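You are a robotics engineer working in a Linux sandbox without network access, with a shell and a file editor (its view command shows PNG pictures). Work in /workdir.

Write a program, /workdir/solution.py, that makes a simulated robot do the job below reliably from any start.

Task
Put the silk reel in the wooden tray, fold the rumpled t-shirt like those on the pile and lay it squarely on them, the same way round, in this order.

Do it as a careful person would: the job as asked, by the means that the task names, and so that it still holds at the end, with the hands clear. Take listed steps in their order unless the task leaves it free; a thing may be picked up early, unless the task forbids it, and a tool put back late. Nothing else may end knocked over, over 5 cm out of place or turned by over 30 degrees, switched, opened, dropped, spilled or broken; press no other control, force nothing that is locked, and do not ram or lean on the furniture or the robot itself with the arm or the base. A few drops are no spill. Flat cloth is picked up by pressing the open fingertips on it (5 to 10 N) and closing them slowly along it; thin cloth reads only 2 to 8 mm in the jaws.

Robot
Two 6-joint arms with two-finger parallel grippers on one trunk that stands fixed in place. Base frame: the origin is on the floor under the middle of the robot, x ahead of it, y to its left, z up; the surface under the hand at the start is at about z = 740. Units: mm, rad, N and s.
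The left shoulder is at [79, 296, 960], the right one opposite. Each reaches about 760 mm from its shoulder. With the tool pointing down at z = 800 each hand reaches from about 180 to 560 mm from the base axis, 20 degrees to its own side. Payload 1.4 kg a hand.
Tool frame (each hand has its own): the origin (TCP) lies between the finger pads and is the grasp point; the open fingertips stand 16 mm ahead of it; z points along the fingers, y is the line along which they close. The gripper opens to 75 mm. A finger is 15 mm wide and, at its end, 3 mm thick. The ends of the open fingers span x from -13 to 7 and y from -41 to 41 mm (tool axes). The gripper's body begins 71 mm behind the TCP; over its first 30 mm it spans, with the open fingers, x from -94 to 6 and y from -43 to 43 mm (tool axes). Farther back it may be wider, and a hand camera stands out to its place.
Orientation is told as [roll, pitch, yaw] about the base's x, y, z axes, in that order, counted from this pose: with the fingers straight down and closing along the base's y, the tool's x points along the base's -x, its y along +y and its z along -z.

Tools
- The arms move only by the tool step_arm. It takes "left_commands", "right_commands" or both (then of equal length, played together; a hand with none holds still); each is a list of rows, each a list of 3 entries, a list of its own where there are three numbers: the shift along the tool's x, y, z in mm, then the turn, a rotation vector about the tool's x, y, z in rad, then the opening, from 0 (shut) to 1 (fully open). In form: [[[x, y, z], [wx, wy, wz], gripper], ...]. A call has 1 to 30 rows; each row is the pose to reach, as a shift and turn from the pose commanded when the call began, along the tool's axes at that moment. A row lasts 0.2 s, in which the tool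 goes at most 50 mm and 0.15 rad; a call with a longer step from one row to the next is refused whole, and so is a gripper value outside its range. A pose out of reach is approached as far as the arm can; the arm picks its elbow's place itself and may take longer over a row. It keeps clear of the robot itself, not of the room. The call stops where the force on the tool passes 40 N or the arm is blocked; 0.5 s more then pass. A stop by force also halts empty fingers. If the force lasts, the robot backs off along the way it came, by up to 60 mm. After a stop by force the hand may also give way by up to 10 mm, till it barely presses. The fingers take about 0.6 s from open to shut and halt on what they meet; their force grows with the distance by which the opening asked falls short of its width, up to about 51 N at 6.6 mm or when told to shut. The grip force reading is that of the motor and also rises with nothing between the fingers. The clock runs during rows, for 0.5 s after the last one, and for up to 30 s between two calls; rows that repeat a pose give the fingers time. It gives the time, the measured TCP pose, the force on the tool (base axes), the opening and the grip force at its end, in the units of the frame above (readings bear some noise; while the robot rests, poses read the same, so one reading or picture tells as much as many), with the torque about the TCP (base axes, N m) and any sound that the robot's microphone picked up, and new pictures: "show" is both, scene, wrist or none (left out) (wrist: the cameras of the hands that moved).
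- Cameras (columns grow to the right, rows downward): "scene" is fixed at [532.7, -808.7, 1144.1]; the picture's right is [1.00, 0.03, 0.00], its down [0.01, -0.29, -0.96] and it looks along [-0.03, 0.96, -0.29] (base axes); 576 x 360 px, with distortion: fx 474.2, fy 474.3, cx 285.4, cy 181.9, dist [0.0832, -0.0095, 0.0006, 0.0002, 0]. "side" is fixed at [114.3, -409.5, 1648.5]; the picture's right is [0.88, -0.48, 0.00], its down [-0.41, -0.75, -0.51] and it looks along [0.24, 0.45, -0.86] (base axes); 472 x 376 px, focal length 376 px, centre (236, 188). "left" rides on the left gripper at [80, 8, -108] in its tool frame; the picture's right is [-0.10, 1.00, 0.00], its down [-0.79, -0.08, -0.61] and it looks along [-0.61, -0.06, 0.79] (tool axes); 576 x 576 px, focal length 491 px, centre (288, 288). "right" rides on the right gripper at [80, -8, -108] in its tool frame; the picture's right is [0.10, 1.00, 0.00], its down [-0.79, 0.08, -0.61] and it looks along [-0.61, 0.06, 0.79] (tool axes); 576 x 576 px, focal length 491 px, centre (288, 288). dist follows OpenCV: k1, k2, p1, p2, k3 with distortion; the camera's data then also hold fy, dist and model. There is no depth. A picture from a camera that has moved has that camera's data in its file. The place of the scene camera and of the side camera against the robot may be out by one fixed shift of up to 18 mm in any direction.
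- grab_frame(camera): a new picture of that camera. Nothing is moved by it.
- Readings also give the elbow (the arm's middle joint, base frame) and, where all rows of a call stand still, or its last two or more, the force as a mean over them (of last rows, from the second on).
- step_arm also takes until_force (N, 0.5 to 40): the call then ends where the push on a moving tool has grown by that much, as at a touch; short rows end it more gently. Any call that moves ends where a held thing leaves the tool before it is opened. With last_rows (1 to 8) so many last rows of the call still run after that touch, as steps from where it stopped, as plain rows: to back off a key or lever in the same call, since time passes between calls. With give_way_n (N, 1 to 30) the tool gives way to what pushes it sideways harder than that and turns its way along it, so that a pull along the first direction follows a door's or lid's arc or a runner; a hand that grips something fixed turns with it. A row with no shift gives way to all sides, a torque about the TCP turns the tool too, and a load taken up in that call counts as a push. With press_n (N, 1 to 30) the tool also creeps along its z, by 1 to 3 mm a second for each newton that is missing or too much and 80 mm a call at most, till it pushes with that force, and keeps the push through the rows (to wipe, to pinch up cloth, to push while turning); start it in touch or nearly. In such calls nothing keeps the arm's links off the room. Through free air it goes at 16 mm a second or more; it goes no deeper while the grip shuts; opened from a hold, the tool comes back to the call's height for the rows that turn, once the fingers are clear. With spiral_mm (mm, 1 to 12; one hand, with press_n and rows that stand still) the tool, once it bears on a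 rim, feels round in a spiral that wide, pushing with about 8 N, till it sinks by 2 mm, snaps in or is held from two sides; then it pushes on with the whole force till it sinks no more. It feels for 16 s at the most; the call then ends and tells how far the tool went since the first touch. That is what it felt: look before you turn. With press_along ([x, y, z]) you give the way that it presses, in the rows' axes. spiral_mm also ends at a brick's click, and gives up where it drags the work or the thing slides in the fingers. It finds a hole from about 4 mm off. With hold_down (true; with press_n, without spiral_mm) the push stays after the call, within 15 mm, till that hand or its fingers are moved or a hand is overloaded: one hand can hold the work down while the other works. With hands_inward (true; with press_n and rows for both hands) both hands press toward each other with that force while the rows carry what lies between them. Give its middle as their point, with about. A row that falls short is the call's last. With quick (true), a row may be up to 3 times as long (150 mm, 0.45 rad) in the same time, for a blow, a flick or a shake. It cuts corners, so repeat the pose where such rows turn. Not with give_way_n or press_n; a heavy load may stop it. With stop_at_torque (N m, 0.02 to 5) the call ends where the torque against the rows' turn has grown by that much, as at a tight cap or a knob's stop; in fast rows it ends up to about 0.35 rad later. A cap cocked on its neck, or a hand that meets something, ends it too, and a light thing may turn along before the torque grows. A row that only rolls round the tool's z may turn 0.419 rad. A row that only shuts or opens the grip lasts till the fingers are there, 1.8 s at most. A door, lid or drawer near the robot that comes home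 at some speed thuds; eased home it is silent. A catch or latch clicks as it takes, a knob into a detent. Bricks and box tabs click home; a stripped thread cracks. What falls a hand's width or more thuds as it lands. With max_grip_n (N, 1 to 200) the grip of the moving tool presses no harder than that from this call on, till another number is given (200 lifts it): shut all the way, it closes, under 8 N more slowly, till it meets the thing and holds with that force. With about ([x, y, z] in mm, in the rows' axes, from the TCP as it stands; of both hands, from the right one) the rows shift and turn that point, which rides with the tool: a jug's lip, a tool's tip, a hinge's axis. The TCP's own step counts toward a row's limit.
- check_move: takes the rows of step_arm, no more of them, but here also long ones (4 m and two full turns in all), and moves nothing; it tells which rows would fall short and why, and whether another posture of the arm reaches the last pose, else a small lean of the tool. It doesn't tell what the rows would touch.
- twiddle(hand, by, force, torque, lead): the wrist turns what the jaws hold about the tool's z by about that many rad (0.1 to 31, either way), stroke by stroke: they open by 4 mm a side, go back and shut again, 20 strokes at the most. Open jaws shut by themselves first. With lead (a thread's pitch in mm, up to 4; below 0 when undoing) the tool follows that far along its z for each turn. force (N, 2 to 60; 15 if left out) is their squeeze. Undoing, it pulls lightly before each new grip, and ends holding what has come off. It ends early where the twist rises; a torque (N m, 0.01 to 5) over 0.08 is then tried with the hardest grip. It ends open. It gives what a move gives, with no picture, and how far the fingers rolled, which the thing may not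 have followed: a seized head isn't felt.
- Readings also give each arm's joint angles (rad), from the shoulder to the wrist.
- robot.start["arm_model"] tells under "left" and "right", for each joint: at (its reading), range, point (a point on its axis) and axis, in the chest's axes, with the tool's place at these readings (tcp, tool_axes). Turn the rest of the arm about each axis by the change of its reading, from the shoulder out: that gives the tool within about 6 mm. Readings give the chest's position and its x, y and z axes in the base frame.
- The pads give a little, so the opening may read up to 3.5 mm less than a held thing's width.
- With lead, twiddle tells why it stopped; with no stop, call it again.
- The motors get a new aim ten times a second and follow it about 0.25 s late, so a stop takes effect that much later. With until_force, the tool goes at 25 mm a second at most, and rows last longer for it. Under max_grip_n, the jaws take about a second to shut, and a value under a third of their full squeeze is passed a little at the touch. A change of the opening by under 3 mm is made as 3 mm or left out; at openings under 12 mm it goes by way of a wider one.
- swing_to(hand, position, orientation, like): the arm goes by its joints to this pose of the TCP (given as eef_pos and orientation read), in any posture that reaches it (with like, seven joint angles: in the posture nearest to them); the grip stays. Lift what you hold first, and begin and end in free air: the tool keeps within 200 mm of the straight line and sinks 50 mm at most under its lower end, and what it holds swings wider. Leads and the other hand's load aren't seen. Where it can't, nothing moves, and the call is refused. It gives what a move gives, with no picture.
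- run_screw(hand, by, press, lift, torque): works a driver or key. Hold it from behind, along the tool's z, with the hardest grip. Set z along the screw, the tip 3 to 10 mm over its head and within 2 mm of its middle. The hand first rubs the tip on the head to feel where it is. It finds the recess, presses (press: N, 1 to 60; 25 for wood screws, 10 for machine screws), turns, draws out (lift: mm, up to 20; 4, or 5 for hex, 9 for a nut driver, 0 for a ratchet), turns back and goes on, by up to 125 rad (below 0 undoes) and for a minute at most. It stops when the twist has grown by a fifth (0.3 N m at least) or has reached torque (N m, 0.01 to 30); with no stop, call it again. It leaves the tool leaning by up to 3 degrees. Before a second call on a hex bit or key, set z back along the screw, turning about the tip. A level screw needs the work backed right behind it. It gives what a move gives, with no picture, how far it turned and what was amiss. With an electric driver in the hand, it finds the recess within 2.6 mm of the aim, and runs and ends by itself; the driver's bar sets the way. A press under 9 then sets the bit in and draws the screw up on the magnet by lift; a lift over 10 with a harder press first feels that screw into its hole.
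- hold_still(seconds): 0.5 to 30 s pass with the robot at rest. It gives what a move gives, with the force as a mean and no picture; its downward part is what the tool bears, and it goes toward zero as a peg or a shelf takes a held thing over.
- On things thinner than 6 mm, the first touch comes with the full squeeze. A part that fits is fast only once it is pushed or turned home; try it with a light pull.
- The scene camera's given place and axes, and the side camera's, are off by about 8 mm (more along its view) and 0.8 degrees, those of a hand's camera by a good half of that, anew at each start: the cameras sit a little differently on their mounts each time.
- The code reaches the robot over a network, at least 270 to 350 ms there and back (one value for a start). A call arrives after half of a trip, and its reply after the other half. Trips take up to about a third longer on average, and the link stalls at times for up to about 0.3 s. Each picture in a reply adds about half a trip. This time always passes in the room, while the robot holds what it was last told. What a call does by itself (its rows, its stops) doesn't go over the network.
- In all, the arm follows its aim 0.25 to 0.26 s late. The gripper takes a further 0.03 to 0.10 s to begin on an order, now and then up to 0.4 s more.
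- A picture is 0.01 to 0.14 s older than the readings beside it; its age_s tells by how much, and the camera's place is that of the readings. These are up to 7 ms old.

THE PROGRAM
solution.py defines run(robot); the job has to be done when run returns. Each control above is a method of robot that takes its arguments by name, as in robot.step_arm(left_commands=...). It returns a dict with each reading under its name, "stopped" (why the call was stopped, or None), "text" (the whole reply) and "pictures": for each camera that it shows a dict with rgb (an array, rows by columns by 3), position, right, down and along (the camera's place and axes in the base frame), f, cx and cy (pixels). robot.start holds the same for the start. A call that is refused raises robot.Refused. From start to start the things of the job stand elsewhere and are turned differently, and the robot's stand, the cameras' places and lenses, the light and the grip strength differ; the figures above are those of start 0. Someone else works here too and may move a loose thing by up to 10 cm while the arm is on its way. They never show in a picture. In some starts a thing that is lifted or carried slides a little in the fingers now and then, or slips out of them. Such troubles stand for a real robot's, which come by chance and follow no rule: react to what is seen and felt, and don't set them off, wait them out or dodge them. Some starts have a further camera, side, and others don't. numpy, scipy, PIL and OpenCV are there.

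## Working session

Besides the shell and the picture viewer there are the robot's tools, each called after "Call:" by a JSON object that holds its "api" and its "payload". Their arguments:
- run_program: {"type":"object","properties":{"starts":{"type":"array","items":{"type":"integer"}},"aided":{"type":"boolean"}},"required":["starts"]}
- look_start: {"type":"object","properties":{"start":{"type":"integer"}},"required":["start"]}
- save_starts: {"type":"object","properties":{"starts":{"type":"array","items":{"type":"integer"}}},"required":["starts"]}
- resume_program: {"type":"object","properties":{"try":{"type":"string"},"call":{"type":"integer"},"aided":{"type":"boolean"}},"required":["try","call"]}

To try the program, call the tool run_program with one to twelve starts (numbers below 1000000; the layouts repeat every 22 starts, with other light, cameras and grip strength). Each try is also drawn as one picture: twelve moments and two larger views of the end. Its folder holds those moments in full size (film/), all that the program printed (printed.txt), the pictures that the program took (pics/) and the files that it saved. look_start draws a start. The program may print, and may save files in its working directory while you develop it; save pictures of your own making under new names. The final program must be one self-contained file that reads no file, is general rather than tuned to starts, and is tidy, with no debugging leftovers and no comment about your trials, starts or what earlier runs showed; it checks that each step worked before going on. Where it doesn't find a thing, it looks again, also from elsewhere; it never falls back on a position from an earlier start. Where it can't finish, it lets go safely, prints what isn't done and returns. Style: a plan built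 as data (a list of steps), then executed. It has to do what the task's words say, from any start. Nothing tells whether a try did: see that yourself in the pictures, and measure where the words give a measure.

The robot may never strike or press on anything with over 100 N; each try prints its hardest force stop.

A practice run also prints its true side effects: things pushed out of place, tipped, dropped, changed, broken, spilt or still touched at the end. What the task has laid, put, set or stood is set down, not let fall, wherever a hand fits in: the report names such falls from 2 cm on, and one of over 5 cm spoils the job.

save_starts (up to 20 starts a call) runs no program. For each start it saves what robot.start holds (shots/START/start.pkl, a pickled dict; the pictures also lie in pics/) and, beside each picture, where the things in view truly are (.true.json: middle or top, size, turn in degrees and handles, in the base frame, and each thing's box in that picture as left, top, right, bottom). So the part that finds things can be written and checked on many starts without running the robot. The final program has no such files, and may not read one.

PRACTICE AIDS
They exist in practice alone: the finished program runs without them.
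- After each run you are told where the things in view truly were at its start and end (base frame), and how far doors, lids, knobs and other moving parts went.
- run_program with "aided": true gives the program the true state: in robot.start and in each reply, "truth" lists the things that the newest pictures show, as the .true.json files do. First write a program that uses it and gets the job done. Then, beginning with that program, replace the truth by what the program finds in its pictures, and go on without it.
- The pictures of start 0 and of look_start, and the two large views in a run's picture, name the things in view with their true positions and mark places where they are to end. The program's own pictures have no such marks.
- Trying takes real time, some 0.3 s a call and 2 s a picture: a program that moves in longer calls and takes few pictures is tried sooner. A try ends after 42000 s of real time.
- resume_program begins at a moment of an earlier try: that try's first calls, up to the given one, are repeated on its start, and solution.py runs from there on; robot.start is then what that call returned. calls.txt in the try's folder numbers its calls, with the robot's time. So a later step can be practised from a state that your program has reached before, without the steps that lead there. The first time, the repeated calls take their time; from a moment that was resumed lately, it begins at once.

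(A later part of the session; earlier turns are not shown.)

```bash
cd /workdir/dev && cat src/30_calib.py src/40_rig.py src/50_map.py
```

```text
# ---------------------------------------------------------------- self-calibration
# An arm's errors: six joint offsets, the give of three joints under the arm's weight,
# and the shift and turn of the camera on its mount.

ERROR_SPREAD = np.array([.008, .008, .008, .04, .04, .04, .001, .001, .003, 4, 4, 6, .005, .005, .005])
USUAL_ERRORS = np.array([0, 0, 0, 0, 0, 0, .0005, .0005, .008, 0, 0, 0, 0, 0, 0])
FINGER_POINTS = np.array([[4.2, -39.4, 16.0], [4.2, 39.4, 16.0]]) - TIP


def remounted(mount, errors):
    return Pose(mount.p + errors[9:12], Rotation.from_rotvec(errors[12:15]).as_matrix() @ mount.R)


def find_fingers(views):
    """The open fingers are the colourless part of all pictures: their points, and the mask beside them."""
    colour = np.mean([np.ptp(cv2.GaussianBlur(v.rgb, (0, 0), 0.8), axis=2) for v in views], axis=0)
    expected = (FINGER_POINTS - views[0].mount.p) @ views[0].mount.R @ views[0].K.T
    clear = np.zeros(colour.shape, np.uint8)
    cv2.fillPoly(clear, [np.array(CLEAR_OF_GRIPPER)], 1)
    found = []
    for (u, v), outward in zip((expected[:, :2] / expected[:, 2:]).astype(int), (-1, 1)):
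        window = colour[v - 50:v + 70, u - 75:u + 75]
        level = 0.6 * np.percentile(window[80:], 8) + 0.4 * np.percentile(window[:20], 30)
        dark = cv2.morphologyEx((window < level).astype(np.uint8), cv2.MORPH_OPEN, np.ones((3, 3)))
        labels = cv2.connectedComponents(dark)[1]
        rows, columns = np.nonzero(labels == np.bincount(labels[-1], dark[-1], 1).argmax())
        if not 5 < rows.min() < 95:
            return None, clear
        found.append((u - 75 + columns[rows <= rows.min() + 2].mean(), v - 50.5 + rows.min()))
    if abs(found[1][0] - found[0][0] - 265) > 45:
        return None, clear
    clear[:400] = 1
    for (u, v), outward in zip(found, (-1, 1)):
        outline = [(-10, -8), (8, -8), (55, 52), (260, 250), (-30, 250), (-30, 130), (-22, 30)]
        cv2.fillPoly(clear, [np.array([(u + outward * a, v + b) for a, b in outline], np.int32)], 0)
    return np.array(found), clear


def table_texture(view):
    """The fine grain of the bare table, seen from above at 1 mm a pixel: (grain, mask, origin)."""
    usable = view.colours.table & (view.arm.clear > 0) & (view.depths() < 560)
    usable = cv2.erode(usable.astype(np.uint8), np.ones((9, 9)))
    if usable.sum() < 3000:
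        return None
    places = view.to_plane(np.argwhere(usable)[::50, ::-1])
    origin = np.floor(places.min(axis=0)) - 30
    size = tuple(int(s) for s in places.max(axis=0) + 30 - origin)
    mask = (view.warp(usable.astype(np.float32), origin, size, 1.0) > 0.99).astype(np.float32)
    shade = view.warp(np.log(view.rgb.mean(axis=2, dtype=np.float32) + 8), origin, size, 1.0) * mask
    fine, coarse = (cv2.GaussianBlur(shade, (0, 0), s) / (cv2.GaussianBlur(mask, (0, 0), s) + 1e-6) for s in (1.2, 4))
    return np.clip(fine - coarse, -0.04, 0.04) * mask, mask.astype(np.uint8), origin


def find_patch(patch, texture, place, radius):
    """Where a patch lies in a table texture, within the radius of a place, or None."""
    grain, mask, origin = texture
    half = patch.shape[0] // 2
    x, y = (place - origin).astype(int)
    if not (0 <= x < mask.shape[1] and 0 <= y < mask.shape[0] and mask[y, x]):
        return None
    x0, y0 = max(x - half - radius, 0), max(y - half - radius, 0)
    score = cv2.matchTemplate(grain[y0:y + half + radius + 1, x0:x + half + radius + 1], patch, cv2.TM_CCORR_NORMED)
    _, best, _, (u, v) = cv2.minMaxLoc(score)
    if best < 0.55 or u in (0, score.shape[1] - 1) or v in (0, score.shape[0] - 1):
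        return None
    fine = [0.5 * (a - c) / min(a - 2 * b + c, -1e-6) for a, b, c in (score[v, u - 1:u + 2], score[v - 1:v + 2, u])]
    score[max(v - 5, 0):v + 6, max(u - 5, 0):u + 6] = 0
    return origin + [x0 + half + u, y0 + half + v] + fine if score.max() < 0.85 * best else None


def match_table(views, radius, half=24):
    """Pairs of rays from two views that meet on one mark of the table: rows of (view, ray, view, ray)."""
    textures = [(i, t) for i, t in enumerate(map(table_texture, views)) if t is not None]
    pairs = []
    for i, (grain, mask, origin) in textures:
        inside = cv2.erode(mask, np.ones((2 * half - 7, 2 * half - 7)))
        marks = cv2.goodFeaturesToTrack(grain, 30, 0.05, 25, mask=inside, blockSize=25)
        for x, y in [] if marks is None else marks[:, 0].astype(int):
            patch, place = grain[y - half:y + half + 1, x - half:x + half + 1], origin + [x, y]
            for j, texture in textures:
                again = find_patch(patch, texture, place, radius) if j != i else None
                if again is not None:
                    pairs.append([i, *views[i].rays(views[i].project(at_height(place, 0)))[0],
                                  j, *views[j].rays(views[j].project(at_height(again, 0)))[0]])
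    return np.array(pairs).reshape(-1, 8)


def calibrate(arms, views):
    """Fits both arms' errors so that all views agree about the table. Returns how many matches agree."""
    own = {hand: [v for v in views if v.arm is arms[hand]] for hand in HANDS}
    fingers = {}
    for hand in HANDS:
        fingers[hand], arms[hand].clear = find_fingers(own[hand])

    def errors_of(x):
        return dict(zip(HANDS, USUAL_ERRORS + x.reshape(2, -1) * ERROR_SPREAD))

    def gaps(x, pairs):
        errors = errors_of(x)
        cameras = [v.camera_with(errors[v.arm.hand]) for v in views]
        p, R = np.array([c.p for c in cameras]), np.array([c.R for c in cameras])
        hits = []
        for half in (pairs[:, :4], pairs[:, 4:]):
            index = half[:, 0].astype(int)
            d = np.einsum("nij,nj->ni", R[index], half[:, 1:])
            hits.append(p[index, :2] + d[:, :2] * (TABLE_Z - p[index, 2:]) / d[:, 2:])
        return hits[0] - hits[1]

    def priors(x):
        terms = [x]
        for hand, errors in errors_of(x).items():
            for view in own[hand][:2]:
                true_tip = forward(hand, bent(view.q, view.torques, errors))[0].p
                terms.append((true_tip - forward(hand, view.q)[0].p) / 6)
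            if fingers[hand] is not None:
                mount = remounted(own[hand][0].mount, errors)
                seen = (FINGER_POINTS - mount.p) @ mount.R @ own[hand][0].K.T
                terms.append((seen[:, :2] / seen[:, 2:] - fingers[hand]).ravel() / 1.5)
        return np.concatenate(terms)

    x = ((np.array([arms[hand].errors for hand in HANDS]) - USUAL_ERRORS) / ERROR_SPREAD).ravel()
    for radius, scales in ((60, (30, 10, 5, 3)), (20, (3, 3))):
        pairs = match_table(views, radius)
        for scale in scales:
            weights = 1 / np.hypot(1, np.linalg.norm(gaps(x, pairs), axis=1, keepdims=True) / scale)
            weights /= 2 * np.sqrt(1 + len(pairs) / 80)
            x = least_squares(lambda y: np.r_[(gaps(y, pairs) * weights).ravel(), priors(y)], x, max_nfev=3).x
        for hand, errors in errors_of(x).items():
            arms[hand].errors = errors
        for view in views:
            view.camera = view.camera_with(view.arm.errors)
    return int(np.sum(np.linalg.norm(gaps(x, pairs), axis=1) < 4))


# ---------------------------------------------------------------- moving the arms

ROW_TIME, ROW_SHIFT, ROW_TURN = 0.2, 46.0, 0.135
JOINT_STIFFNESS = np.array([80.0, 80.0, 80.0, 10.0, 10.0, 10.0])        # N m per rad
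JOINT_FRICTION = np.array([0.004, 0.013, 0.008, 0.007, 0.006, 0.006])   # by which a joint trails its command, in rad


class Arm:
    """What is known of one arm: its errors, the angles q that it should read, and those that it was told."""

    def __init__(self, hand, q, opening):
        self.hand, self.opening = hand, opening
        self.errors, self.clear, self.side_room = USUAL_ERRORS.copy(), None, SIDE_ROOM
        self.held_from = None
        self.rest_at(q)

    def rest_at(self, q):
        self.q = self.told = q
        tip = self.true_pose(q)
        yaw, tilt = angles_of(tip.R)
        self.goal = Goal(tip.p, q[0] + wrap(yaw - q[0]), tilt, LOOK)

    def true_pose(self, q):
        return forward(self.hand, bent(q, weight_torques(self.hand, q), self.errors))[0]

    def leading(self, path):
        """The commands for a path: they run ahead of it by as much as friction holds the joints back."""
        lead, commands = np.clip(self.told - self.q, -JOINT_FRICTION, JOINT_FRICTION), []
        for before, q in zip([self.q, *path], path):
            lead = np.clip(lead + 1.5 * (q - before), -JOINT_FRICTION, JOINT_FRICTION)
            commands.append(q + lead)
        return commands

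    def pressing(self, force):
        """The command that presses the fingertips straight down where they are."""
        tip, origins, frames = forward(self.hand, self.q)
        torques = load_torques(origins, frames, tip.p, force)
        return self.q + torques / JOINT_STIFFNESS + JOINT_FRICTION * np.tanh(torques / 0.1)

    def rows(self, commands, openings):
        start, poses = forward(self.hand, self.told)[0], forward(self.hand, np.array(commands))[0]
        shifts = (poses.p - poses.R @ TIP - start.p + start.R @ TIP) @ start.R
        return [[shift.tolist(), turn.tolist(), float(opening / OPEN)]
                for shift, turn, opening in zip(shifts, rotvec(start.R.T @ poses.R), openings)]


class Rig:
    """Both arms, moved together along planned paths."""

    def __init__(self, robot):
        self.robot, self.reply = robot, robot.start
        self.arms = {hand: Arm(hand, inverse(hand, self.reading(hand)), OPEN if self.width(hand) > 40 else 0.0)
                     for hand in HANDS}

    def reading(self, hand):
        R = Rotation.from_euler("xyz", self.reply[hand + "_orientation"]).as_matrix() @ DOWN
        return Pose(np.array(self.reply[hand + "_eef_pos"]) + R @ TIP, R)

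    def pose(self, hand):
        """Where the fingertips truly are."""
        return self.arms[hand].true_pose(inverse(hand, self.reading(hand)))

    def width(self, hand):
        return self.reply[hand + "_gripper_width"]

    def views(self):
        pictures = self.reply.get("pictures") or {}
        return [View(self.arms[hand], pictures[hand], self.reading(hand)) for hand in HANDS if hand in pictures]

    def restart(self, hands=HANDS):
        """Sets the commands to where the hands are, so that shifts count from a known pose."""
        for hand in hands:
            pose = self.reading(hand)
            self.arms[hand].rest_at(inverse(hand, pose))
            try:
                self.reply = self.robot.swing_to(hand=hand, position=(pose.p - pose.R @ TIP).tolist(),
                                                 orientation=Rotation.from_matrix(pose.R @ DOWN).as_euler("xyz").tolist())
            except self.robot.Refused:
                continue

    def play(self, commands, openings=None, **options):
        """Runs one call, with a row for each command. Raises Stopped if it is cut short."""
        for hand, track in commands.items():
            arm = self.arms[hand]
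            widths = (openings or {}).get(hand, [arm.opening] * len(track))
            options[hand + "_commands"] = arm.rows(track, widths)
            arm.told, arm.opening = track[-1], widths[-1]
        self.reply = self.robot.step_arm(**options)
        stopped = self.reply["stopped"] or next((key for key in self.reply if "out of reach" in key), None)
        if stopped:
            self.restart(commands)
            raise Stopped(stopped)

    def in_rows(self, path, speed):
        """The commands of both arms for a path, at steps that fit into a row."""
        knots, needs = {}, []
        for index, (hand, arm) in enumerate(self.arms.items()):
            coarse = [arm.told, *arm.leading(path[:, index])]
            knots[hand] = resampled(coarse, np.arange(len(coarse)), np.linspace(0, len(path), 8 * len(path) + 1))
            tips = forward(hand, knots[hand])[0]
            needs += [np.linalg.norm(np.diff(tips.p - tips.R @ TIP, axis=0), axis=1) / min(speed * ROW_TIME, ROW_SHIFT),
                      np.linalg.norm(rotvec(tips.R[:-1].swapaxes(1, 2) @ tips.R[1:]), axis=1) / ROW_TURN]
        times = np.r_[0, np.cumsum(np.max(needs, axis=0) + 1e-4)]
        rows = np.linspace(0, times[-1], int(times[-1]) + 2)[1:]
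        return {hand: resampled(knots[hand], times, rows) for hand in HANDS}

    def in_reach(self, commands):
        count = len(commands["left"])
        picked = np.unique(np.linspace(0, count - 1, min(count, 30)).round().astype(int))
        rows = {hand + "_commands": arm.rows(commands[hand][picked], [arm.opening] * 30) for hand, arm in self.arms.items()}
        return "fall short" not in self.robot.check_move(**rows)["text"]

    def move(self, *stations, speed=200, way=None, rest=0, show="none", **options):
        """Takes the hands through the stations, each a goal for one hand or both."""
        knots = knots_through(self.arms, stations, way)
        for margin in (0, 12, 28):
            path = smooth_path(self.arms, knots, margin)
            commands = self.in_rows(path, speed)
            if self.in_reach(commands):
                break
        else:
            raise Trouble("the arms find no way")
        count = len(commands["left"])
        rows = np.minimum(np.arange(count + rest), count - 1)
        parts = np.array_split(rows, -(-len(rows) // 30))
        for part in parts:
            self.play({hand: commands[hand][part] for hand in HANDS}, show=show if part is parts[-1] else "none", **options)
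        for index, (hand, arm) in enumerate(self.arms.items()):
            arm.q, arm.goal = path[-1, index], knots[hand][-1]

    def set_jaws(self, hands, openings, **options):
        """Steps the jaws through the openings while the hands stand still."""
        self.play({hand: [self.arms[hand].told] * len(openings) for hand in hands},
                  {hand: openings for hand in hands}, **options)

    def look(self, station):
        """Takes the hands to the station, through free air, and returns what their cameras show."""
        self.move(station, speed=230, way=ROAM, rest=1, show="wrist")
        return {view.arm.hand: view for view in self.views()}

    def backed_off(self, station, distance):
        """The station with each hand drawn back along its fingers."""
        whole = {hand: station.get(hand, arm.goal) for hand, arm in self.arms.items()}
        axes = {hand: self.arms[hand].true_pose(q).R[:, 2] for hand, q in zip(HANDS, postures(self.arms, [whole])[0][0])}
        return {hand: goal._replace(p=goal.p - distance * axes[hand], slack=(*goal.slack[:3], 0.1, goal.slack[4]),
                                    tilt=np.arctan2(axes[hand][:2] @ direction(goal.yaw), -axes[hand][2]))
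                for hand, goal in station.items()}

    def goals(self, hands=HANDS):
        return {hand: self.arms[hand].goal for hand in hands}

    def open_with_next_move(self, hands=HANDS, opening=OPEN):
        for hand in hands:
            self.arms[hand].opening = opening



def check_hold(rig, hands=HANDS, least=0.6):
    for hand in hands:
        if rig.width(hand) < least:
            raise Trouble(f"the {hand} hand is empty")


def let_go_safely(rig):
    """Takes what the hands hold back to where it lay, opens them there and lifts them clear."""
    shut = {hand: arm.held_from for hand, arm in rig.arms.items() if arm.opening == 0 and arm.held_from}
    loaded = {hand: goal for hand, goal in shut.items() if rig.width(hand) > 0.6}
    empty = {hand: arm.goal for hand, arm in rig.arms.items() if hand not in loaded and arm.goal.p[2] < TABLE_Z + 90}

    def lay_back():
        rig.move(lifted(loaded, 60), lifted(loaded, 15), speed=120, way=CARRY)
        rig.move(loaded, speed=40)

    def open_jaws(hands):
        for hand in hands:
            rig.set_jaws([hand], [min(rig.width(hand) + 20, OPEN)])

    for hands, action in ((empty, lambda: open_jaws(empty)), (empty, lambda: rig.move(lifted(empty, 90, CARRY))),
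                          (loaded, lay_back), (loaded, lambda: open_jaws(loaded)),
                          (loaded, lambda: rig.move(lifted(rig.goals(loaded), 90, CARRY)))):
        try:
            if hands:
                action()
        except (Trouble, rig.robot.Refused) as trouble:
            print("While letting go:", trouble)
    rig.open_with_next_move()

# ---------------------------------------------------------------- maps of the table

MAP_ORIGIN, MAP_SIZE, MAP_STEP = np.array([100.0, -760.0]), (400, 760), 2.0


def to_cells(xy):
    return (np.asarray(xy, float)[..., :2] - MAP_ORIGIN) / MAP_STEP


def to_places(cells):
    return np.asarray(cells, float) * MAP_STEP + MAP_ORIGIN


def solid(mask, radius):
    """The mask without its parts that are too thin to hold a disc."""
    size = 2 * int(round(radius / MAP_STEP)) + 1
    return cv2.morphologyEx(np.uint8(mask), cv2.MORPH_OPEN, cv2.getStructuringElement(cv2.MORPH_ELLIPSE, (size, size))) > 0


def painted(outline):
    mask = np.zeros(MAP_SIZE[::-1], np.uint8)
    cv2.fillPoly(mask, [np.round(to_cells(outline)).astype(np.int32)], 1)
    return mask


def outlines(mask, least=0.0):
    """The outer outlines of a mask's patches from the least area on, the largest first."""
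    found = [to_places(c[:, 0]) for c in cv2.findContours(np.uint8(mask), cv2.RETR_EXTERNAL, cv2.CHAIN_APPROX_NONE)[0]]
    return sorted((outline for outline in found if area(outline) >= least), key=area, reverse=True)


def area(outline):
    return cv2.contourArea(np.asarray(outline, np.float32))


def clearance(mask):
    """For each cell, how far it lies outside the mask; inside it is negative."""
    inside, outside = (cv2.distanceTransform(np.uint8(m), cv2.DIST_L2, cv2.DIST_MASK_PRECISE) for m in (mask > 0, mask == 0))
    return (outside - inside + np.where(mask > 0, 0.5, -0.5)) * MAP_STEP


def read_map(layer, places):
    return map_coordinates(layer, np.moveaxis(to_cells(places)[..., ::-1], -1, 0), order=1, mode="nearest")


class TableMap:
    """Several views merged as seen from above, at the level h mm over the table.

    A thing that stands up hides the table behind it from some views, so a sight of bare table counts most."""

    def __init__(self, views, h=2.0):
        votes = np.zeros(MAP_SIZE[::-1] + (5,), np.float32)
        for view in views:
            depths = view.depths(h)
            weight = view.clear() * (depths < 900) * (300 / depths) ** 3
            layers = np.dstack([*view.colours, np.ones_like(weight)]) * weight[..., None]
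            votes += view.warp(layers.astype(np.float32), MAP_ORIGIN, MAP_SIZE, MAP_STEP, h)
        self.seen = votes[..., 4] > 0
        winner = (votes * [3, 1, 1, 1, 0.01]).argmax(axis=2)
        self.table, self.cloth, self.wood, self.red = (self.seen & (winner == k) for k in range(4))

    def taken(self):
        """Where something other than bare table was seen."""
        return solid(self.seen & ~self.table, 4)


class Frame:
    """Coordinates on the table: along a heading, and across it to the left."""

    def __init__(self, origin, angle):
        self.origin, self.angle = np.array(origin, float)[:2], angle
        self.along, self.across = self.axes = np.array([direction(angle), direction(angle + np.pi / 2)])

    def at(self, a, u):
        return self.origin + a * self.along + u * self.across

    def placed(self, points):
        return self.origin + np.asarray(points) @ self.axes

    def of(self, points):
        return (np.asarray(points)[..., :2] - self.origin) @ self.axes.T


def dotted(corners, spacing=8.0):
    """Points at even steps along a chain of corners."""
    lengths = np.r_[0, np.cumsum(np.linalg.norm(np.diff(corners, axis=0), axis=1))]
    return resampled(corners, lengths, np.linspace(0, lengths[-1], int(lengths[-1] / spacing) + 1))


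def fit_edge(shape, outline, origins, angles):
    """The frame, near one of the origins and angles, that lays a shape on the outline; and the mean miss."""
    distance, points = clearance(painted(outline)), dotted(shape)
    turns = np.array([points @ Frame((0, 0), angle).axes for angle in angles])
    misses = np.minimum(abs(read_map(distance, origins[:, None, None] + turns)), 20).mean(axis=2)
    i, j = np.unravel_index(misses.argmin(), misses.shape)
    fit = least_squares(lambda x: read_map(distance, Frame(x[:2], x[2]).placed(points)), [*origins[i], angles[j]],
                        loss="soft_l1", f_scale=2, x_scale=[1, 1, 0.01])
    return Frame(fit.x[:2], fit.x[2]), float(abs(fit.fun).mean())


def box(size):
    """Points round a rectangle about the origin."""
    return dotted(np.array([(1, 1), (-1, 1), (-1, -1), (1, -1), (1, 1)]) * size / 2)
```

```bash
cd /workdir/dev && cat src/60_find.py src/70_reel.py src/90_plan.py harness.py
```

```text
# ---------------------------------------------------------------- looking for things

# Viewpoints for either hand: distance from the shoulder, inward swing, height, tilt and turn (mm and degrees).
SURVEY = [(230, -15, 195, -15, 0), (300, -12, 250, 0, 0), (330, 15, 200, 10, 85), (400, 10, 150, 0, 40),
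          (400, 10, 150, 0, -40), (480, 20, 180, 15, 0), (320, 33, 245, 0, 0), (230, 35, 195, -15, 0)]
OUTSKIRTS = [(250, 0, 230, 10, 80), (420, -5, 220, 15, 60), (500, 0, 220, 20, 0), (380, 25, 260, 20, -30)]
PARKING = (300, -12, 250, 0, 0)

# Ways to watch a place: the fingertips' height, their least and greatest tilt, and the place's angle off their axis.
Look = namedtuple("Look", "height least most angle")
STEEPLY, ASLANT, PAST_A_LOAD = Look(210, -0.3, 0.2, 0.48), Look(150, 0.3, 0.4, 0.48), Look(230, -0.1, 0.4, 0.29)

REEL_RADIUS, REEL_LENGTH = 16.5, 42.0
TRAY_SIZE, TRAY_HEIGHT, TRAY_FLOOR = np.array([130.0, 110.0]), 20.0, 5.0
PILE_HEIGHT = 42.0
FOLDED = np.array([(-114, 0), (-114, 92), (88, 92), (114, 57), (102, 35), (102, -35), (114, -57), (88, -92),
                   (-114, -92), (-114, 0)], float)       # outline of a folded shirt, the collar ahead

Sight = namedtuple("Sight", "frame sure lying", defaults=(False,))


def viewpoint(hand, radius, inward, height, tilt, turn):
    swing = -SIDE[hand] * np.radians(inward)
    place = shoulder(hand)[:2] + radius * direction(swing)
    return Goal(at_height(place, height), swing + SIDE[hand] * np.radians(turn), np.radians(tilt), LOOK)


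def alone(hand, goal):
    """A station for one hand, with the other out of its way."""
    return {hand: goal, OTHER[hand]: viewpoint(OTHER[hand], *PARKING)}


def nearer_hand(place):
    return min(HANDS, key=lambda hand: reach(hand, place))


def watching(hand, place, level=0.0, turn=0.0, look=STEEPLY):
    """A goal from which the hand's camera has a place in the clear part of its picture."""
    h, yaw = look.height + 0.6 * level, azimuth(hand, place) + turn
    tilt = np.clip((reach(hand, place) - 520) / 460, look.least, look.most)
    camera, ray = np.array([(82, 0, -124), (-np.sin(look.angle), 0, np.cos(look.angle))]) @ attitude(yaw, tilt).T
    middle = camera - ray * (h - level + camera[2]) / ray[2]
    return Goal(at_height(place - middle[:2], h), yaw, tilt, LOOK)


def gaze(rig, viewpoints):
    return [view for v in viewpoints for view in rig.look({hand: viewpoint(hand, *v) for hand in HANDS}).values()]


def inspect(rig, hand, place, level=0.0, look=STEEPLY):
    """Views of a place from the two sides that suit the arm best."""
    turns = np.arange(-1.6, 1.7, 0.2)
    stations = [alone(hand, watching(hand, place, level, turn, look)) for turn in turns]
    costs = postures(rig.arms, stations)[1] + 3 * turns ** 2
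    first = np.argmin(costs[:-4] + costs[4:])
    return [rig.look(stations[index])[hand] for index in (first, first + 4)]


def locate(rig, name, find, last, level, look=STEEPLY, hand=None):
    """Looks closely where a thing was last seen. Follows it if it has moved, and searches the table if it is gone."""
    searches, place = [SURVEY, OUTSKIRTS, SURVEY], last and last.frame.origin
    for _ in range(8):
        if place is not None:
            sight = find(inspect(rig, hand or nearer_hand(place), place, level, look))
            if sight and sight.sure and norm(sight.frame.origin - place) < 50:
                return sight
        elif searches:
            sight = find(gaze(rig, searches.pop(0)))
        place = sight and sight.frame.origin
    raise Trouble(f"the {name} is not to be seen")


def find_tray(views):
    """The frame of the tray, along its longer side."""
    for outline in outlines(solid(TableMap(views, TRAY_HEIGHT).wood, 5), 3000):
        middle, sides, degrees = cv2.minAreaRect(np.float32(outline))
        if min(sides) > 55 and max(sides) < 175 and middle[0] > TABLE_FRONT:
            frame = Frame(middle, np.radians(degrees + 90 * (sides[1] > sides[0])))
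            return Sight(frame, np.all(abs(np.sort(sides)[::-1] - TRAY_SIZE) < 16))
    return None


def reel_surface():
    """Points on an upright reel about its middle, their normals, and which of them lie on the thread."""
    ring = np.array([[*direction(angle), 0] for angle in np.arange(16) * np.pi / 8])
    up = np.tile([0.0, 0.0, 1.0], (16, 1))
    bands = [(14.5 * ring + z * up, ring) for z in (-14, -5, 5, 13)]
    bands += [(radius * ring + end * REEL_LENGTH / 2 * up, end * up) for end in (-1, 1) for radius in (8, 14.5)]
    points, normals = map(np.vstack, zip(*bands))
    return points, normals, normals[:, 2] == 0


def reel_match(views, middles, axes):
    """For each of the middles, the share of the reel's visible surface that has the right colour in the views."""
    points, normals, thread = reel_surface()
    points, right, total = middles[:, None] + points @ axes.T, 0.0, 1e-6
    for view in views:
        weight = np.maximum(normals @ axes.T @ unit(view.camera.p - middles.mean(axis=0)) - 0.25, 0)
        weight = weight * view.read(view.clear(), points)
        red, table = (view.read(layer, points) for layer in (view.colours.red, view.colours.table))
        right = right + np.sum(weight * np.where(thread, red, 1 - red - table), axis=1)
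        total = total + weight.sum(axis=1)
    return right / (total + 1)


def find_reel(views):
    """The reel, standing or lying; a lying reel's frame runs along its axis."""
    best, sight = 0.55, None
    stances = [(False, 0.0)] + [(True, angle) for angle in np.arange(8) * np.pi / 8]
    patches = outlines(solid(TableMap(views, 12).red, 2), 80)
    for patch in [patch for patch in patches if area(patch) < 2500 and patch[:, 0].min() > TABLE_FRONT][:8]:
        for lying, angle in stances:
            axes, middle = turned(2, angle) @ turned(1, lying * np.pi / 2), patch.mean(axis=0)
            for step in (5.0, 1.0):
                places = middle + step * np.mgrid[-4:5, -4:5].reshape(2, -1).T
                match = reel_match(views, at_height(places, REEL_RADIUS if lying else REEL_LENGTH / 2), axes)
                middle = places[match > match.max() - 0.015].mean(axis=0)
            if match.max() > best:
                best, sight = match.max(), Sight(Frame(middle, angle), match.max() > 0.75, lying)
    return sight


def find_pile(views):
    """The frame of the pile's top shirt, toward its collar."""
    for outline in outlines(solid(TableMap(views, PILE_HEIGHT - 8).cloth, 4), 15000):
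        if area(outline) < 60000:
            middle, _, degrees = cv2.minAreaRect(np.float32(outline))
            frame, miss = fit_edge(FOLDED, outline, np.array([middle]), np.radians(degrees + np.arange(0, 360, 90)))
            return Sight(frame, miss < 6)
    return None


# ---------------------------------------------------------------- the reel

EASY_REACH, GRASP_HEIGHT, CARRY_HEIGHT = 650.0, 24.0, 100.0
FIRM = (0.5, 0.5, 0.1, 0.03, 0.02)


def see_reel(job):
    job.reel = locate(job.rig, "silk reel", find_reel, job.reel, REEL_LENGTH / 2, ASLANT)


def see_tray(job, look=STEEPLY, hand=None):
    job.tray = locate(job.rig, "tray", find_tray, job.tray, TRAY_HEIGHT, look, hand)


def sees_reel_and_tray(job):
    see_tray(job)
    see_reel(job)
    return True


def reel_is_in_tray(job):
    see_reel(job)
    see_tray(job)
    return bool(np.all(abs(job.tray.frame.of(job.reel.frame.origin)) < TRAY_SIZE / 2 - REEL_RADIUS))


def halfway_place(job):
    """A bare place that both hands reach."""
    places = np.mgrid[400:721:10, -250:251:10].reshape(2, -1).T.astype(float)
    farthest = np.max([np.linalg.norm(places - shoulder(hand)[:2], axis=1) for hand in HANDS], axis=0)
    room = read_map(clearance(job.room.taken() | ~solid(job.room.seen, 10)), places)
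    return places[np.argmin(crowding(room, 55, 10) + crowding(-farthest, -560, 60))]


def reel_hold(hand, place, floor, yaw, tilt):
    """The goal at which the pads lie beside a reel that rests at the place."""
    return Goal(at_height(place, floor + GRASP_HEIGHT) + TIP[2] * attitude(yaw, tilt)[:, 2], yaw, tilt, FIRM)


def best_hold(rig, hand, reel, target):
    """The yaws at the reel and at the target, and the one tilt for both, that suit the arm best."""
    start = reel.frame.origin
    yaw = facing(hand, start, reel.frame.angle + np.pi / 2) if reel.lying else azimuth(hand, start)
    choices = [(yaw, azimuth(hand, target) + turn, tilt) for turn in (0, -0.6, 0.6, -1.2, 1.2)
               for tilt in (0.3, 0.45, 0.6, 0.75)]
    costs = [postures(rig.arms, [alone(hand, reel_hold(hand, place, 0, choice[end], choice[2])) for choice in choices])[1]
             for end, place in enumerate((start, target))]
    return choices[np.argmin(sum(costs) + [abs(choice[1] - azimuth(hand, target)) for choice in choices])]


def take_reel(job, hand, floor, yaw, tilt):
    rig, place = job.rig, job.reel.frame.origin
    above = rig.backed_off({hand: reel_hold(hand, place, floor, yaw, tilt)}, 120)[hand]
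    seen = find_reel([rig.look(alone(hand, above))[hand]])
    if not seen or norm(seen.frame.origin - place) > 15:
        raise Trouble("the reel is no longer where it was")
    hold = {hand: reel_hold(hand, (place + seen.frame.origin) / 2, floor, yaw, tilt)}
    rig.move(rig.backed_off(hold, 60), hold, speed=100, rest=1)
    rig.arms[hand].held_from = hold[hand]
    rig.set_jaws([hand], [50.0, 42.0, 0.0])
    rig.move(lifted(hold, CARRY_HEIGHT), speed=120)
    check_hold(rig, [hand], REEL_RADIUS)


def is_over_tray(job, view):
    """Whether the view shows no bare table where the tray should be."""
    inside = np.mgrid[-1:1:15j, -1:1:15j].reshape(2, -1).T * (TRAY_SIZE / 2 - 8)
    points = at_height(job.tray.frame.placed(inside), TRAY_HEIGHT / 2)
    return view.read(view.colours.table & (view.clear() > 0), points).mean() < 0.04


def carry_reel(job):
    """Takes the reel toward the tray; where no hand reaches both, to a place from which the other hand can.

    Returns whether it went all the way."""
    rig, start, tray = job.rig, job.reel.frame.origin, job.tray.frame.origin
    hand = min(HANDS, key=lambda hand: max(reach(hand, start), reach(hand, tray)))
    direct = reach(hand, tray) < EASY_REACH and reach(hand, start) < EASY_REACH + 70
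    direct = direct or nearer_hand(start) == nearer_hand(tray) or reach(nearer_hand(tray), start) < EASY_REACH + 40
    hand, target = (hand, tray) if direct else (nearer_hand(start), halfway_place(job))
    yaw, end_yaw, tilt = best_hold(rig, hand, job.reel, target)
    lower = (REEL_LENGTH / 2 - REEL_RADIUS) * job.reel.lying
    take_reel(job, hand, -lower, yaw, tilt)
    for _ in range(4):
        hold = {hand: reel_hold(hand, target, TRAY_FLOOR * direct - lower - 1, end_yaw, tilt)}
        view = rig.look(lifted(hold, CARRY_HEIGHT))[hand]
        check_hold(rig, [hand], REEL_RADIUS)
        if not direct or is_over_tray(job, view):
            break
        see_tray(job, PAST_A_LOAD, hand)
        target = job.tray.frame.origin
    else:
        raise Trouble("the hand does not get over the tray")
    job.reel = job.reel._replace(frame=Frame(target, end_yaw))
    rig.move(lifted(hold, 15), speed=120)
    rig.arms[hand].held_from = hold[hand]
    rig.move(hold, speed=40, rest=1)
    rig.set_jaws([hand], [42.0, 50.0])
    rig.move(rig.backed_off(hold, 60), lifted(rig.backed_off(hold, 60), 50), speed=120)
    rig.open_with_next_move()
    return direct


def put_reel_in_tray(job):
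    if not carry_reel(job):
        see_reel(job)
        carry_reel(job)


# ---------------------------------------------------------------- the plan


class Job:
    """The robot, and what was last seen of each thing."""

    def __init__(self, robot):
        self.rig = Rig(robot)
        self.views = self.rig.views()
        self.room = self.others = self.reel = self.tray = self.pile = self.shirt = None
        self.strip = self.hem = self.fold = None
        self.matches = 0


def survey(job):
    """Looks over the table with both hands, and learns from the pictures where the hands truly are."""
    rig = job.rig
    rig.restart()
    job.views += gaze(rig, OUTSKIRTS if job.room else SURVEY)
    job.matches = calibrate(rig.arms, job.views)
    job.room = TableMap(job.views)
    job.reel, job.tray, job.pile = (find(job.views) for find in (find_reel, find_tray, find_pile))
    job.shirt = next(iter(outlines(solid(job.room.cloth, 4), 60000)), None)


def knows_the_table(job):
    if job.matches < 30 or any(thing is None for thing in (job.reel, job.tray, job.pile, job.shirt)):
        return False
    to_be_moved = painted(job.shirt) | painted(job.reel.frame.origin + box(np.array([60, 60])))
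    job.others = job.room.taken() & (clearance(to_be_moved) > 12)
    across = to_places(np.argwhere(solid(job.room.table, 10))[:, ::-1])[:, 1]
    for hand, arm in job.rig.arms.items():
        arm.side_room = max(SIDE_ROOM, np.max(SIDE[hand] * across))
    return True


# A step: what it achieves, the look that tells whether it can begin, the deed, the look that tells whether it worked.
Step = namedtuple("Step", "aim ready deed done tries")
PLAN = [
    Step("find the things on the table", None, survey, knows_the_table, 3),
    Step("put the silk reel in the tray", sees_reel_and_tray, put_reel_in_tray, reel_is_in_tray, 5),
    Step("lay the t-shirt face down with one side folded in", lies_face_up, turn_face_down, lies_face_down, 3),
    Step("fold in its other side", lies_face_down, fold_other_side, is_a_strip, 3),
    Step("fold it in half", is_a_strip, fold_in_half, is_folded, 3),
    Step("lay it on the pile", is_folded, lay_on_pile, lies_on_pile, 3),
]


def carry_out(job, step, just_seen):
    """Tries a step, each time after a fresh look, until it is seen to have worked. Returns whether it did."""
    for attempt in range(step.tries):
        try:
            if step.ready and (attempt or step.ready is not just_seen) and not step.ready(job):
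                return False
            step.deed(job)
            if step.done(job):
                return True
            print(f"Did not manage to {step.aim}.")
        except (Trouble, job.rig.robot.Refused) as trouble:
            print(f"Could not {step.aim}: {trouble}.")
            let_go_safely(job.rig)
    return False


def run(robot):
    job, just_seen = Job(robot), None
    for index, step in enumerate(PLAN):
        if not carry_out(job, step, just_seen):
            print("Not done:", "; ".join(left.aim for left in PLAN[index:]))
            return
        just_seen = step.done
    print("The reel is in the tray, and the t-shirt lies folded on the pile.")

# ---- development harness
import os, re, time, pickle, sys, json, traceback
np.set_printoptions(precision=1, suppress=True, linewidth=200)
RUN = os.path.basename(os.getcwd())
_m = re.search(r'start(\d+)', RUN)
START = int(_m.group(1)) if _m else 0
_log = open('log.txt', 'a')
TAP = None
def log(*a):
    print(*a, file=_log, flush=True)
def short(x): return str(np.round(x).astype(int).tolist()).replace(' ', '')
class Tap:
    def __init__(s, robot):
        global TAP; TAP = s
        s.r = robot; s.start = robot.start; s.Refused = robot.Refused; s.n = 0; s.truth = robot.start.get('truth'); s.f = open('rec.pkl', 'wb')
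        s.keep('start', {}, robot.start)
    def keep(s, name, k, r):
        c = dict(r); c.pop('text', None)
        c['pictures'] = {n: {**p, 'rgb': cv2.imencode('.png', p['rgb'], [cv2.IMWRITE_PNG_COMPRESSION, 1])[1]} for n, p in (r.get('pictures') or {}).items()}
        pickle.dump((name, k, c), s.f); s.f.flush()
    def __getattr__(s, name):
        def call(**k):
            t = time.time(); r = getattr(s.r, name)(**k); s.n += 1
            s.keep(name, k, r)
            if name == 'check_move':
                if 'every row' not in r['text']: log(s.n, 'CHECK', r['text'][:200])
                return r
            if r.get('truth'): s.truth = r['truth']
            extra = {a: b for a, b in r.items() if not a.startswith(('left_', 'right_', 'chest', 'taken')) and 'allow a turn' not in a and a not in ('t', 'text', 'truth', 'pictures', 'stopped', 'arm_model', 'stops so far')}
            log('#' * (not (r.get('stopped') or extra)) + str(s.n), name, 'real %.0f' % (time.time() - t), 't', r.get('t'), 'w', r.get('left_gripper_width'), r.get('right_gripper_width'), r.get('stopped') or '', extra or '')
            return r
        return call
    def thing(s, name):
        return [t for t in s.truth or [] if t['name'].startswith(name) and 'centre' in t]
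    def snap(s, label, cams=('scene',)):
        for c in cams:
            if c not in s.start['pictures']: c = 'scene'
            cv2.imwrite('s_%03d_%s.jpg' % (s.n, label), s.grab_frame(camera=c)['pictures'][c]['rgb'][..., ::-1])
def upright(views, F, a0, a1, u0, u1, h, k=1.0):
    A_, U = np.meshgrid(np.arange(a1, a0, -1 / k), np.arange(u1, u0, -1 / k), indexing='ij'); P = at_height(F.placed(np.dstack([A_, U])), h)
    acc, W = 0, 1e-20
    for v in views:
        px = v.project(P).astype('f4'); d = np.linalg.norm(P - v.camera.p, axis=2)
        w = cv2.remap(cv2.distanceTransform(v.clear(), cv2.DIST_L2, 3).clip(0, 25) / 25, px, None, 1) * ((v.camera.p[2] - P[..., 2]) / d) ** 8 * (300 / d) ** 2
        w = w ** 4; acc = acc + cv2.remap(v.rgb, px, None, 1) * w[..., None]; W = W + w
    return np.ascontiguousarray((acc / W[..., None]).astype('u1')[..., ::-1])
def truth_in(F):
    T = TAP.thing('rumpled')
    return '' if not T else 'sides %s top %d TRUE %s' % (short(np.linalg.norm(np.array(T[0]['corners'])[:, :2] - np.roll(T[0]['corners'], 1, 0)[:, :2], axis=1)), T[0]['top_z'] - 740, short(F.of(T[0]['own_corners'] + [T[0]['neck']])))
def wrapped(name, after=None, before=None):
    f = globals()[name]
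    def g(*a, **k):
        if before: before(*a, **k)
        r = f(*a, **k)
        if after: after(r, *a, **k)
        return r
    g.__name__ = name; globals()[name] = g
LAST = {}
_TM = TableMap.__init__
def _tm(s, views, h=2.0): LAST['views'] = list(views); _TM(s, views, h)
TableMap.__init__ = _tm
STAGE = ['']
def _seen(r, job, frame, targets, level):
    size = (-260, 260, -280, 150) if level < 6 else (-260, 260, -140, 140) if level < 10 else (-160, 160, -140, 140)
    if level == 3: size = (-260, 260, -280, 280)
    cv2.imwrite('o_%03d_%s.jpg' % (TAP.n, {3: 's', 4: 'a', 8: 'b', 14: 'c'}.get(level, 'x')), upright(LAST['views'], frame, *size, level + 4))
    L = frame.of(job.shirt); lo, hi = L[:, 0].min(), L[:, 0].max()
    log('  seen', len(LAST['views']), 'area %.0f a %.0f..%.0f' % (area(job.shirt) / 1000, lo, hi), *[short(span_at(L, a)) for a in np.linspace(lo + 25, hi - 50, 4)], truth_in(frame))
wrapped('see_shirt', _seen)
def _edge(r, view, s, level):
    LAST.setdefault('edges', []).append('%s%+.0f' % (view.arm.hand[0], r))
def _edge0(view, s, level):
    im = view.rgb[..., ::-1].copy()
    for side in (-1, 1): cv2.drawMarker(im, tuple(int(v) for v in view.project(at_height(s.goal.p[:2] + side * view.arm.opening / 2 * direction(s.goal.yaw + np.pi / 2), level))), (255, 0, 0), 0, 8, 1)
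    cv2.imwrite('p_%03d_%s%s.jpg' % (TAP.n, STAGE[0], view.arm.hand[0]), im[:288, 144:432])
wrapped('edge_shift', _edge, _edge0)
def where(rig, hands=HANDS):
    return ' '.join('%s off%s ang%s w%.1f' % (h[0], short(rig.pose(h).p - rig.arms[h].goal.p), short(np.degrees([*angles_of(rig.pose(h).R), np.arcsin(rig.pose(h).R[2, 1])])), rig.width(h)) for h in sorted(hands))
wrapped('press_and_close', lambda r, rig, station, *a: log('  pinch', *LAST.pop('edges', []), where(rig, station)))
SNAPS = set()
def _hold(rig, hands=HANDS, *a):
    log('  hold', where(rig, hands))
    if STAGE[0] in SNAPS: TAP.snap(STAGE[0] + 'hold')
wrapped('check_hold', None, _hold)
def _go(rig, *a):
    if STAGE[0] in 'AD': log('  down', where(rig))
wrapped('let_go', None, _go)
wrapped('place_for_strip', lambda r, job: log('  place %.0f' % np.degrees(r.angle), short(r.origin)))
wrapped('locate', lambda r, rig, name, *a, **k: log('  ', name, short(r.frame.origin), '%.0f' % np.degrees(wrap(r.frame.angle)), 'lying' * r.lying, 'true', *[short(t['centre']) for t in TAP.thing({'silk reel': 'silk', 'tray': 'wooden', 'pile': 'folded'}[name])[:1]]))
wrapped('best_hold', lambda r, rig, hand, reel, target: log('  carry', hand, 'to', short(target), short(np.degrees(r))))
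wrapped('fit_strip', lambda r, job, *a: log('  fit %.0f' % np.degrees(r[0].angle - job.strip.angle), short(job.strip.of(r[0].origin)), 'miss %.1f' % r[1]))
_smooth = smooth_path
def smooth_path(arms, knots, margin=0.0):
    q = _smooth(arms, knots, margin); d = np.abs(np.diff(np.concatenate([[[arms[h].q for h in HANDS]], q]), axis=0))
    if d.max() > 0.9: log('   JUMP %.2f' % d.max(), [int(i) for i in np.unravel_index(d.argmax(), d.shape)], len(q))
    return q
def pack(x): return ('F', x.origin, x.angle) if isinstance(x, Frame) else ('S', pack(x.frame), x.sure, x.lying) if isinstance(x, Sight) else ('M', vars(x)) if isinstance(x, TableMap) else x
def unpack(x):
    if not isinstance(x, tuple): return x
    if x[0] == 'M': m = TableMap.__new__(TableMap); vars(m).update(x[1]); return m
    return Frame(*x[1:]) if x[0] == 'F' else Sight(unpack(x[1]), *x[2:])
def keep(job, label):
    pickle.dump(({h: (a.errors, a.clear) for h, a in job.rig.arms.items()}, {k: pack(v) for k, v in vars(job).items() if k not in ('rig', 'views')}), open('state_%s.pkl' % label, 'wb')); log('#STATE', label, TAP.n)
    pickle.dump({h: (a.errors, a.clear) for h, a in job.rig.arms.items()}, open('cal.pkl', 'wb'))
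def restore(job, src, label):
    arms, state = pickle.load(open('/workdir/runs/%s/state_%s.pkl' % (src, label), 'rb'))
    for h, a in job.rig.arms.items(): a.errors, a.clear = arms[h]
    vars(job).update({k: unpack(v) for k, v in state.items()}); job.rig.restart()
    old = job.others; sh, re_ = job.shirt, job.reel
    if old is None: job.shirt, job.reel = job.first_outline, Sight(Frame(job.first_reel, 0), True)
    job.matches = 99; knows_the_table(job); job.shirt, job.reel = sh, re_
    if old is not None: job.others = old
def final_look(job):
    F = job.pile.frame; views = inspect(job.rig, 'right', F.at(10, 0), 70)
    views.append(job.rig.look(alone('right', watching('right', F.origin, 60, 0, Look(210, 0.25, 0.6, 0.48))))['right'])
    im = upright(views[:2], F, -160, 160, -140, 140, 70)
    cv2.polylines(im, [np.int32([140, 160] - FOLDED[:, ::-1])], True, (255, 0, 0), 1)
    cv2.imwrite('o_999_end.jpg', im); cv2.imwrite('w_999_end.jpg', views[2].rgb[..., ::-1]); TAP.snap('end')
    P = TAP.thing('folded'); T = TAP.thing('rumpled')
    if P and T:
        G = Frame(json.load(open('/workdir/dev/layouts.json'))[str(START % 22)]['folded']['centre'], 0)
        log('  end', truth_in(G), 'box', short(G.of(T[0]['corners'])), 'pile', short(G.of(P[0]['centre'])))
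wrapped('knows_the_table', lambda r, job: log('  matches', job.matches, 'room', *['%.0f' % a.side_room for a in job.rig.arms.values()], r))
def print(*a, file=None, **k):
    import builtins
    builtins.print(*a, file=file, **k) if file else log('  SAYS', *a)

CLOSE = set()
_play = Rig.play
def _play2(rig, commands, openings=None, **k):
    closing = openings and any(w[-1] == 0 for w in openings.values()) and STAGE[0] in CLOSE
    def shot(tag):
        for h in commands: cv2.imwrite('q_%03d_%s%s%s.jpg' % (TAP.n, STAGE[0], h[0], tag), TAP.grab_frame(camera=h)['pictures'][h]['rgb'][80:320, 168:408, ::-1])
    if closing: shot('0')
    _play(rig, commands, openings, **k)
    if closing: shot('1')
Rig.play = _play2
```

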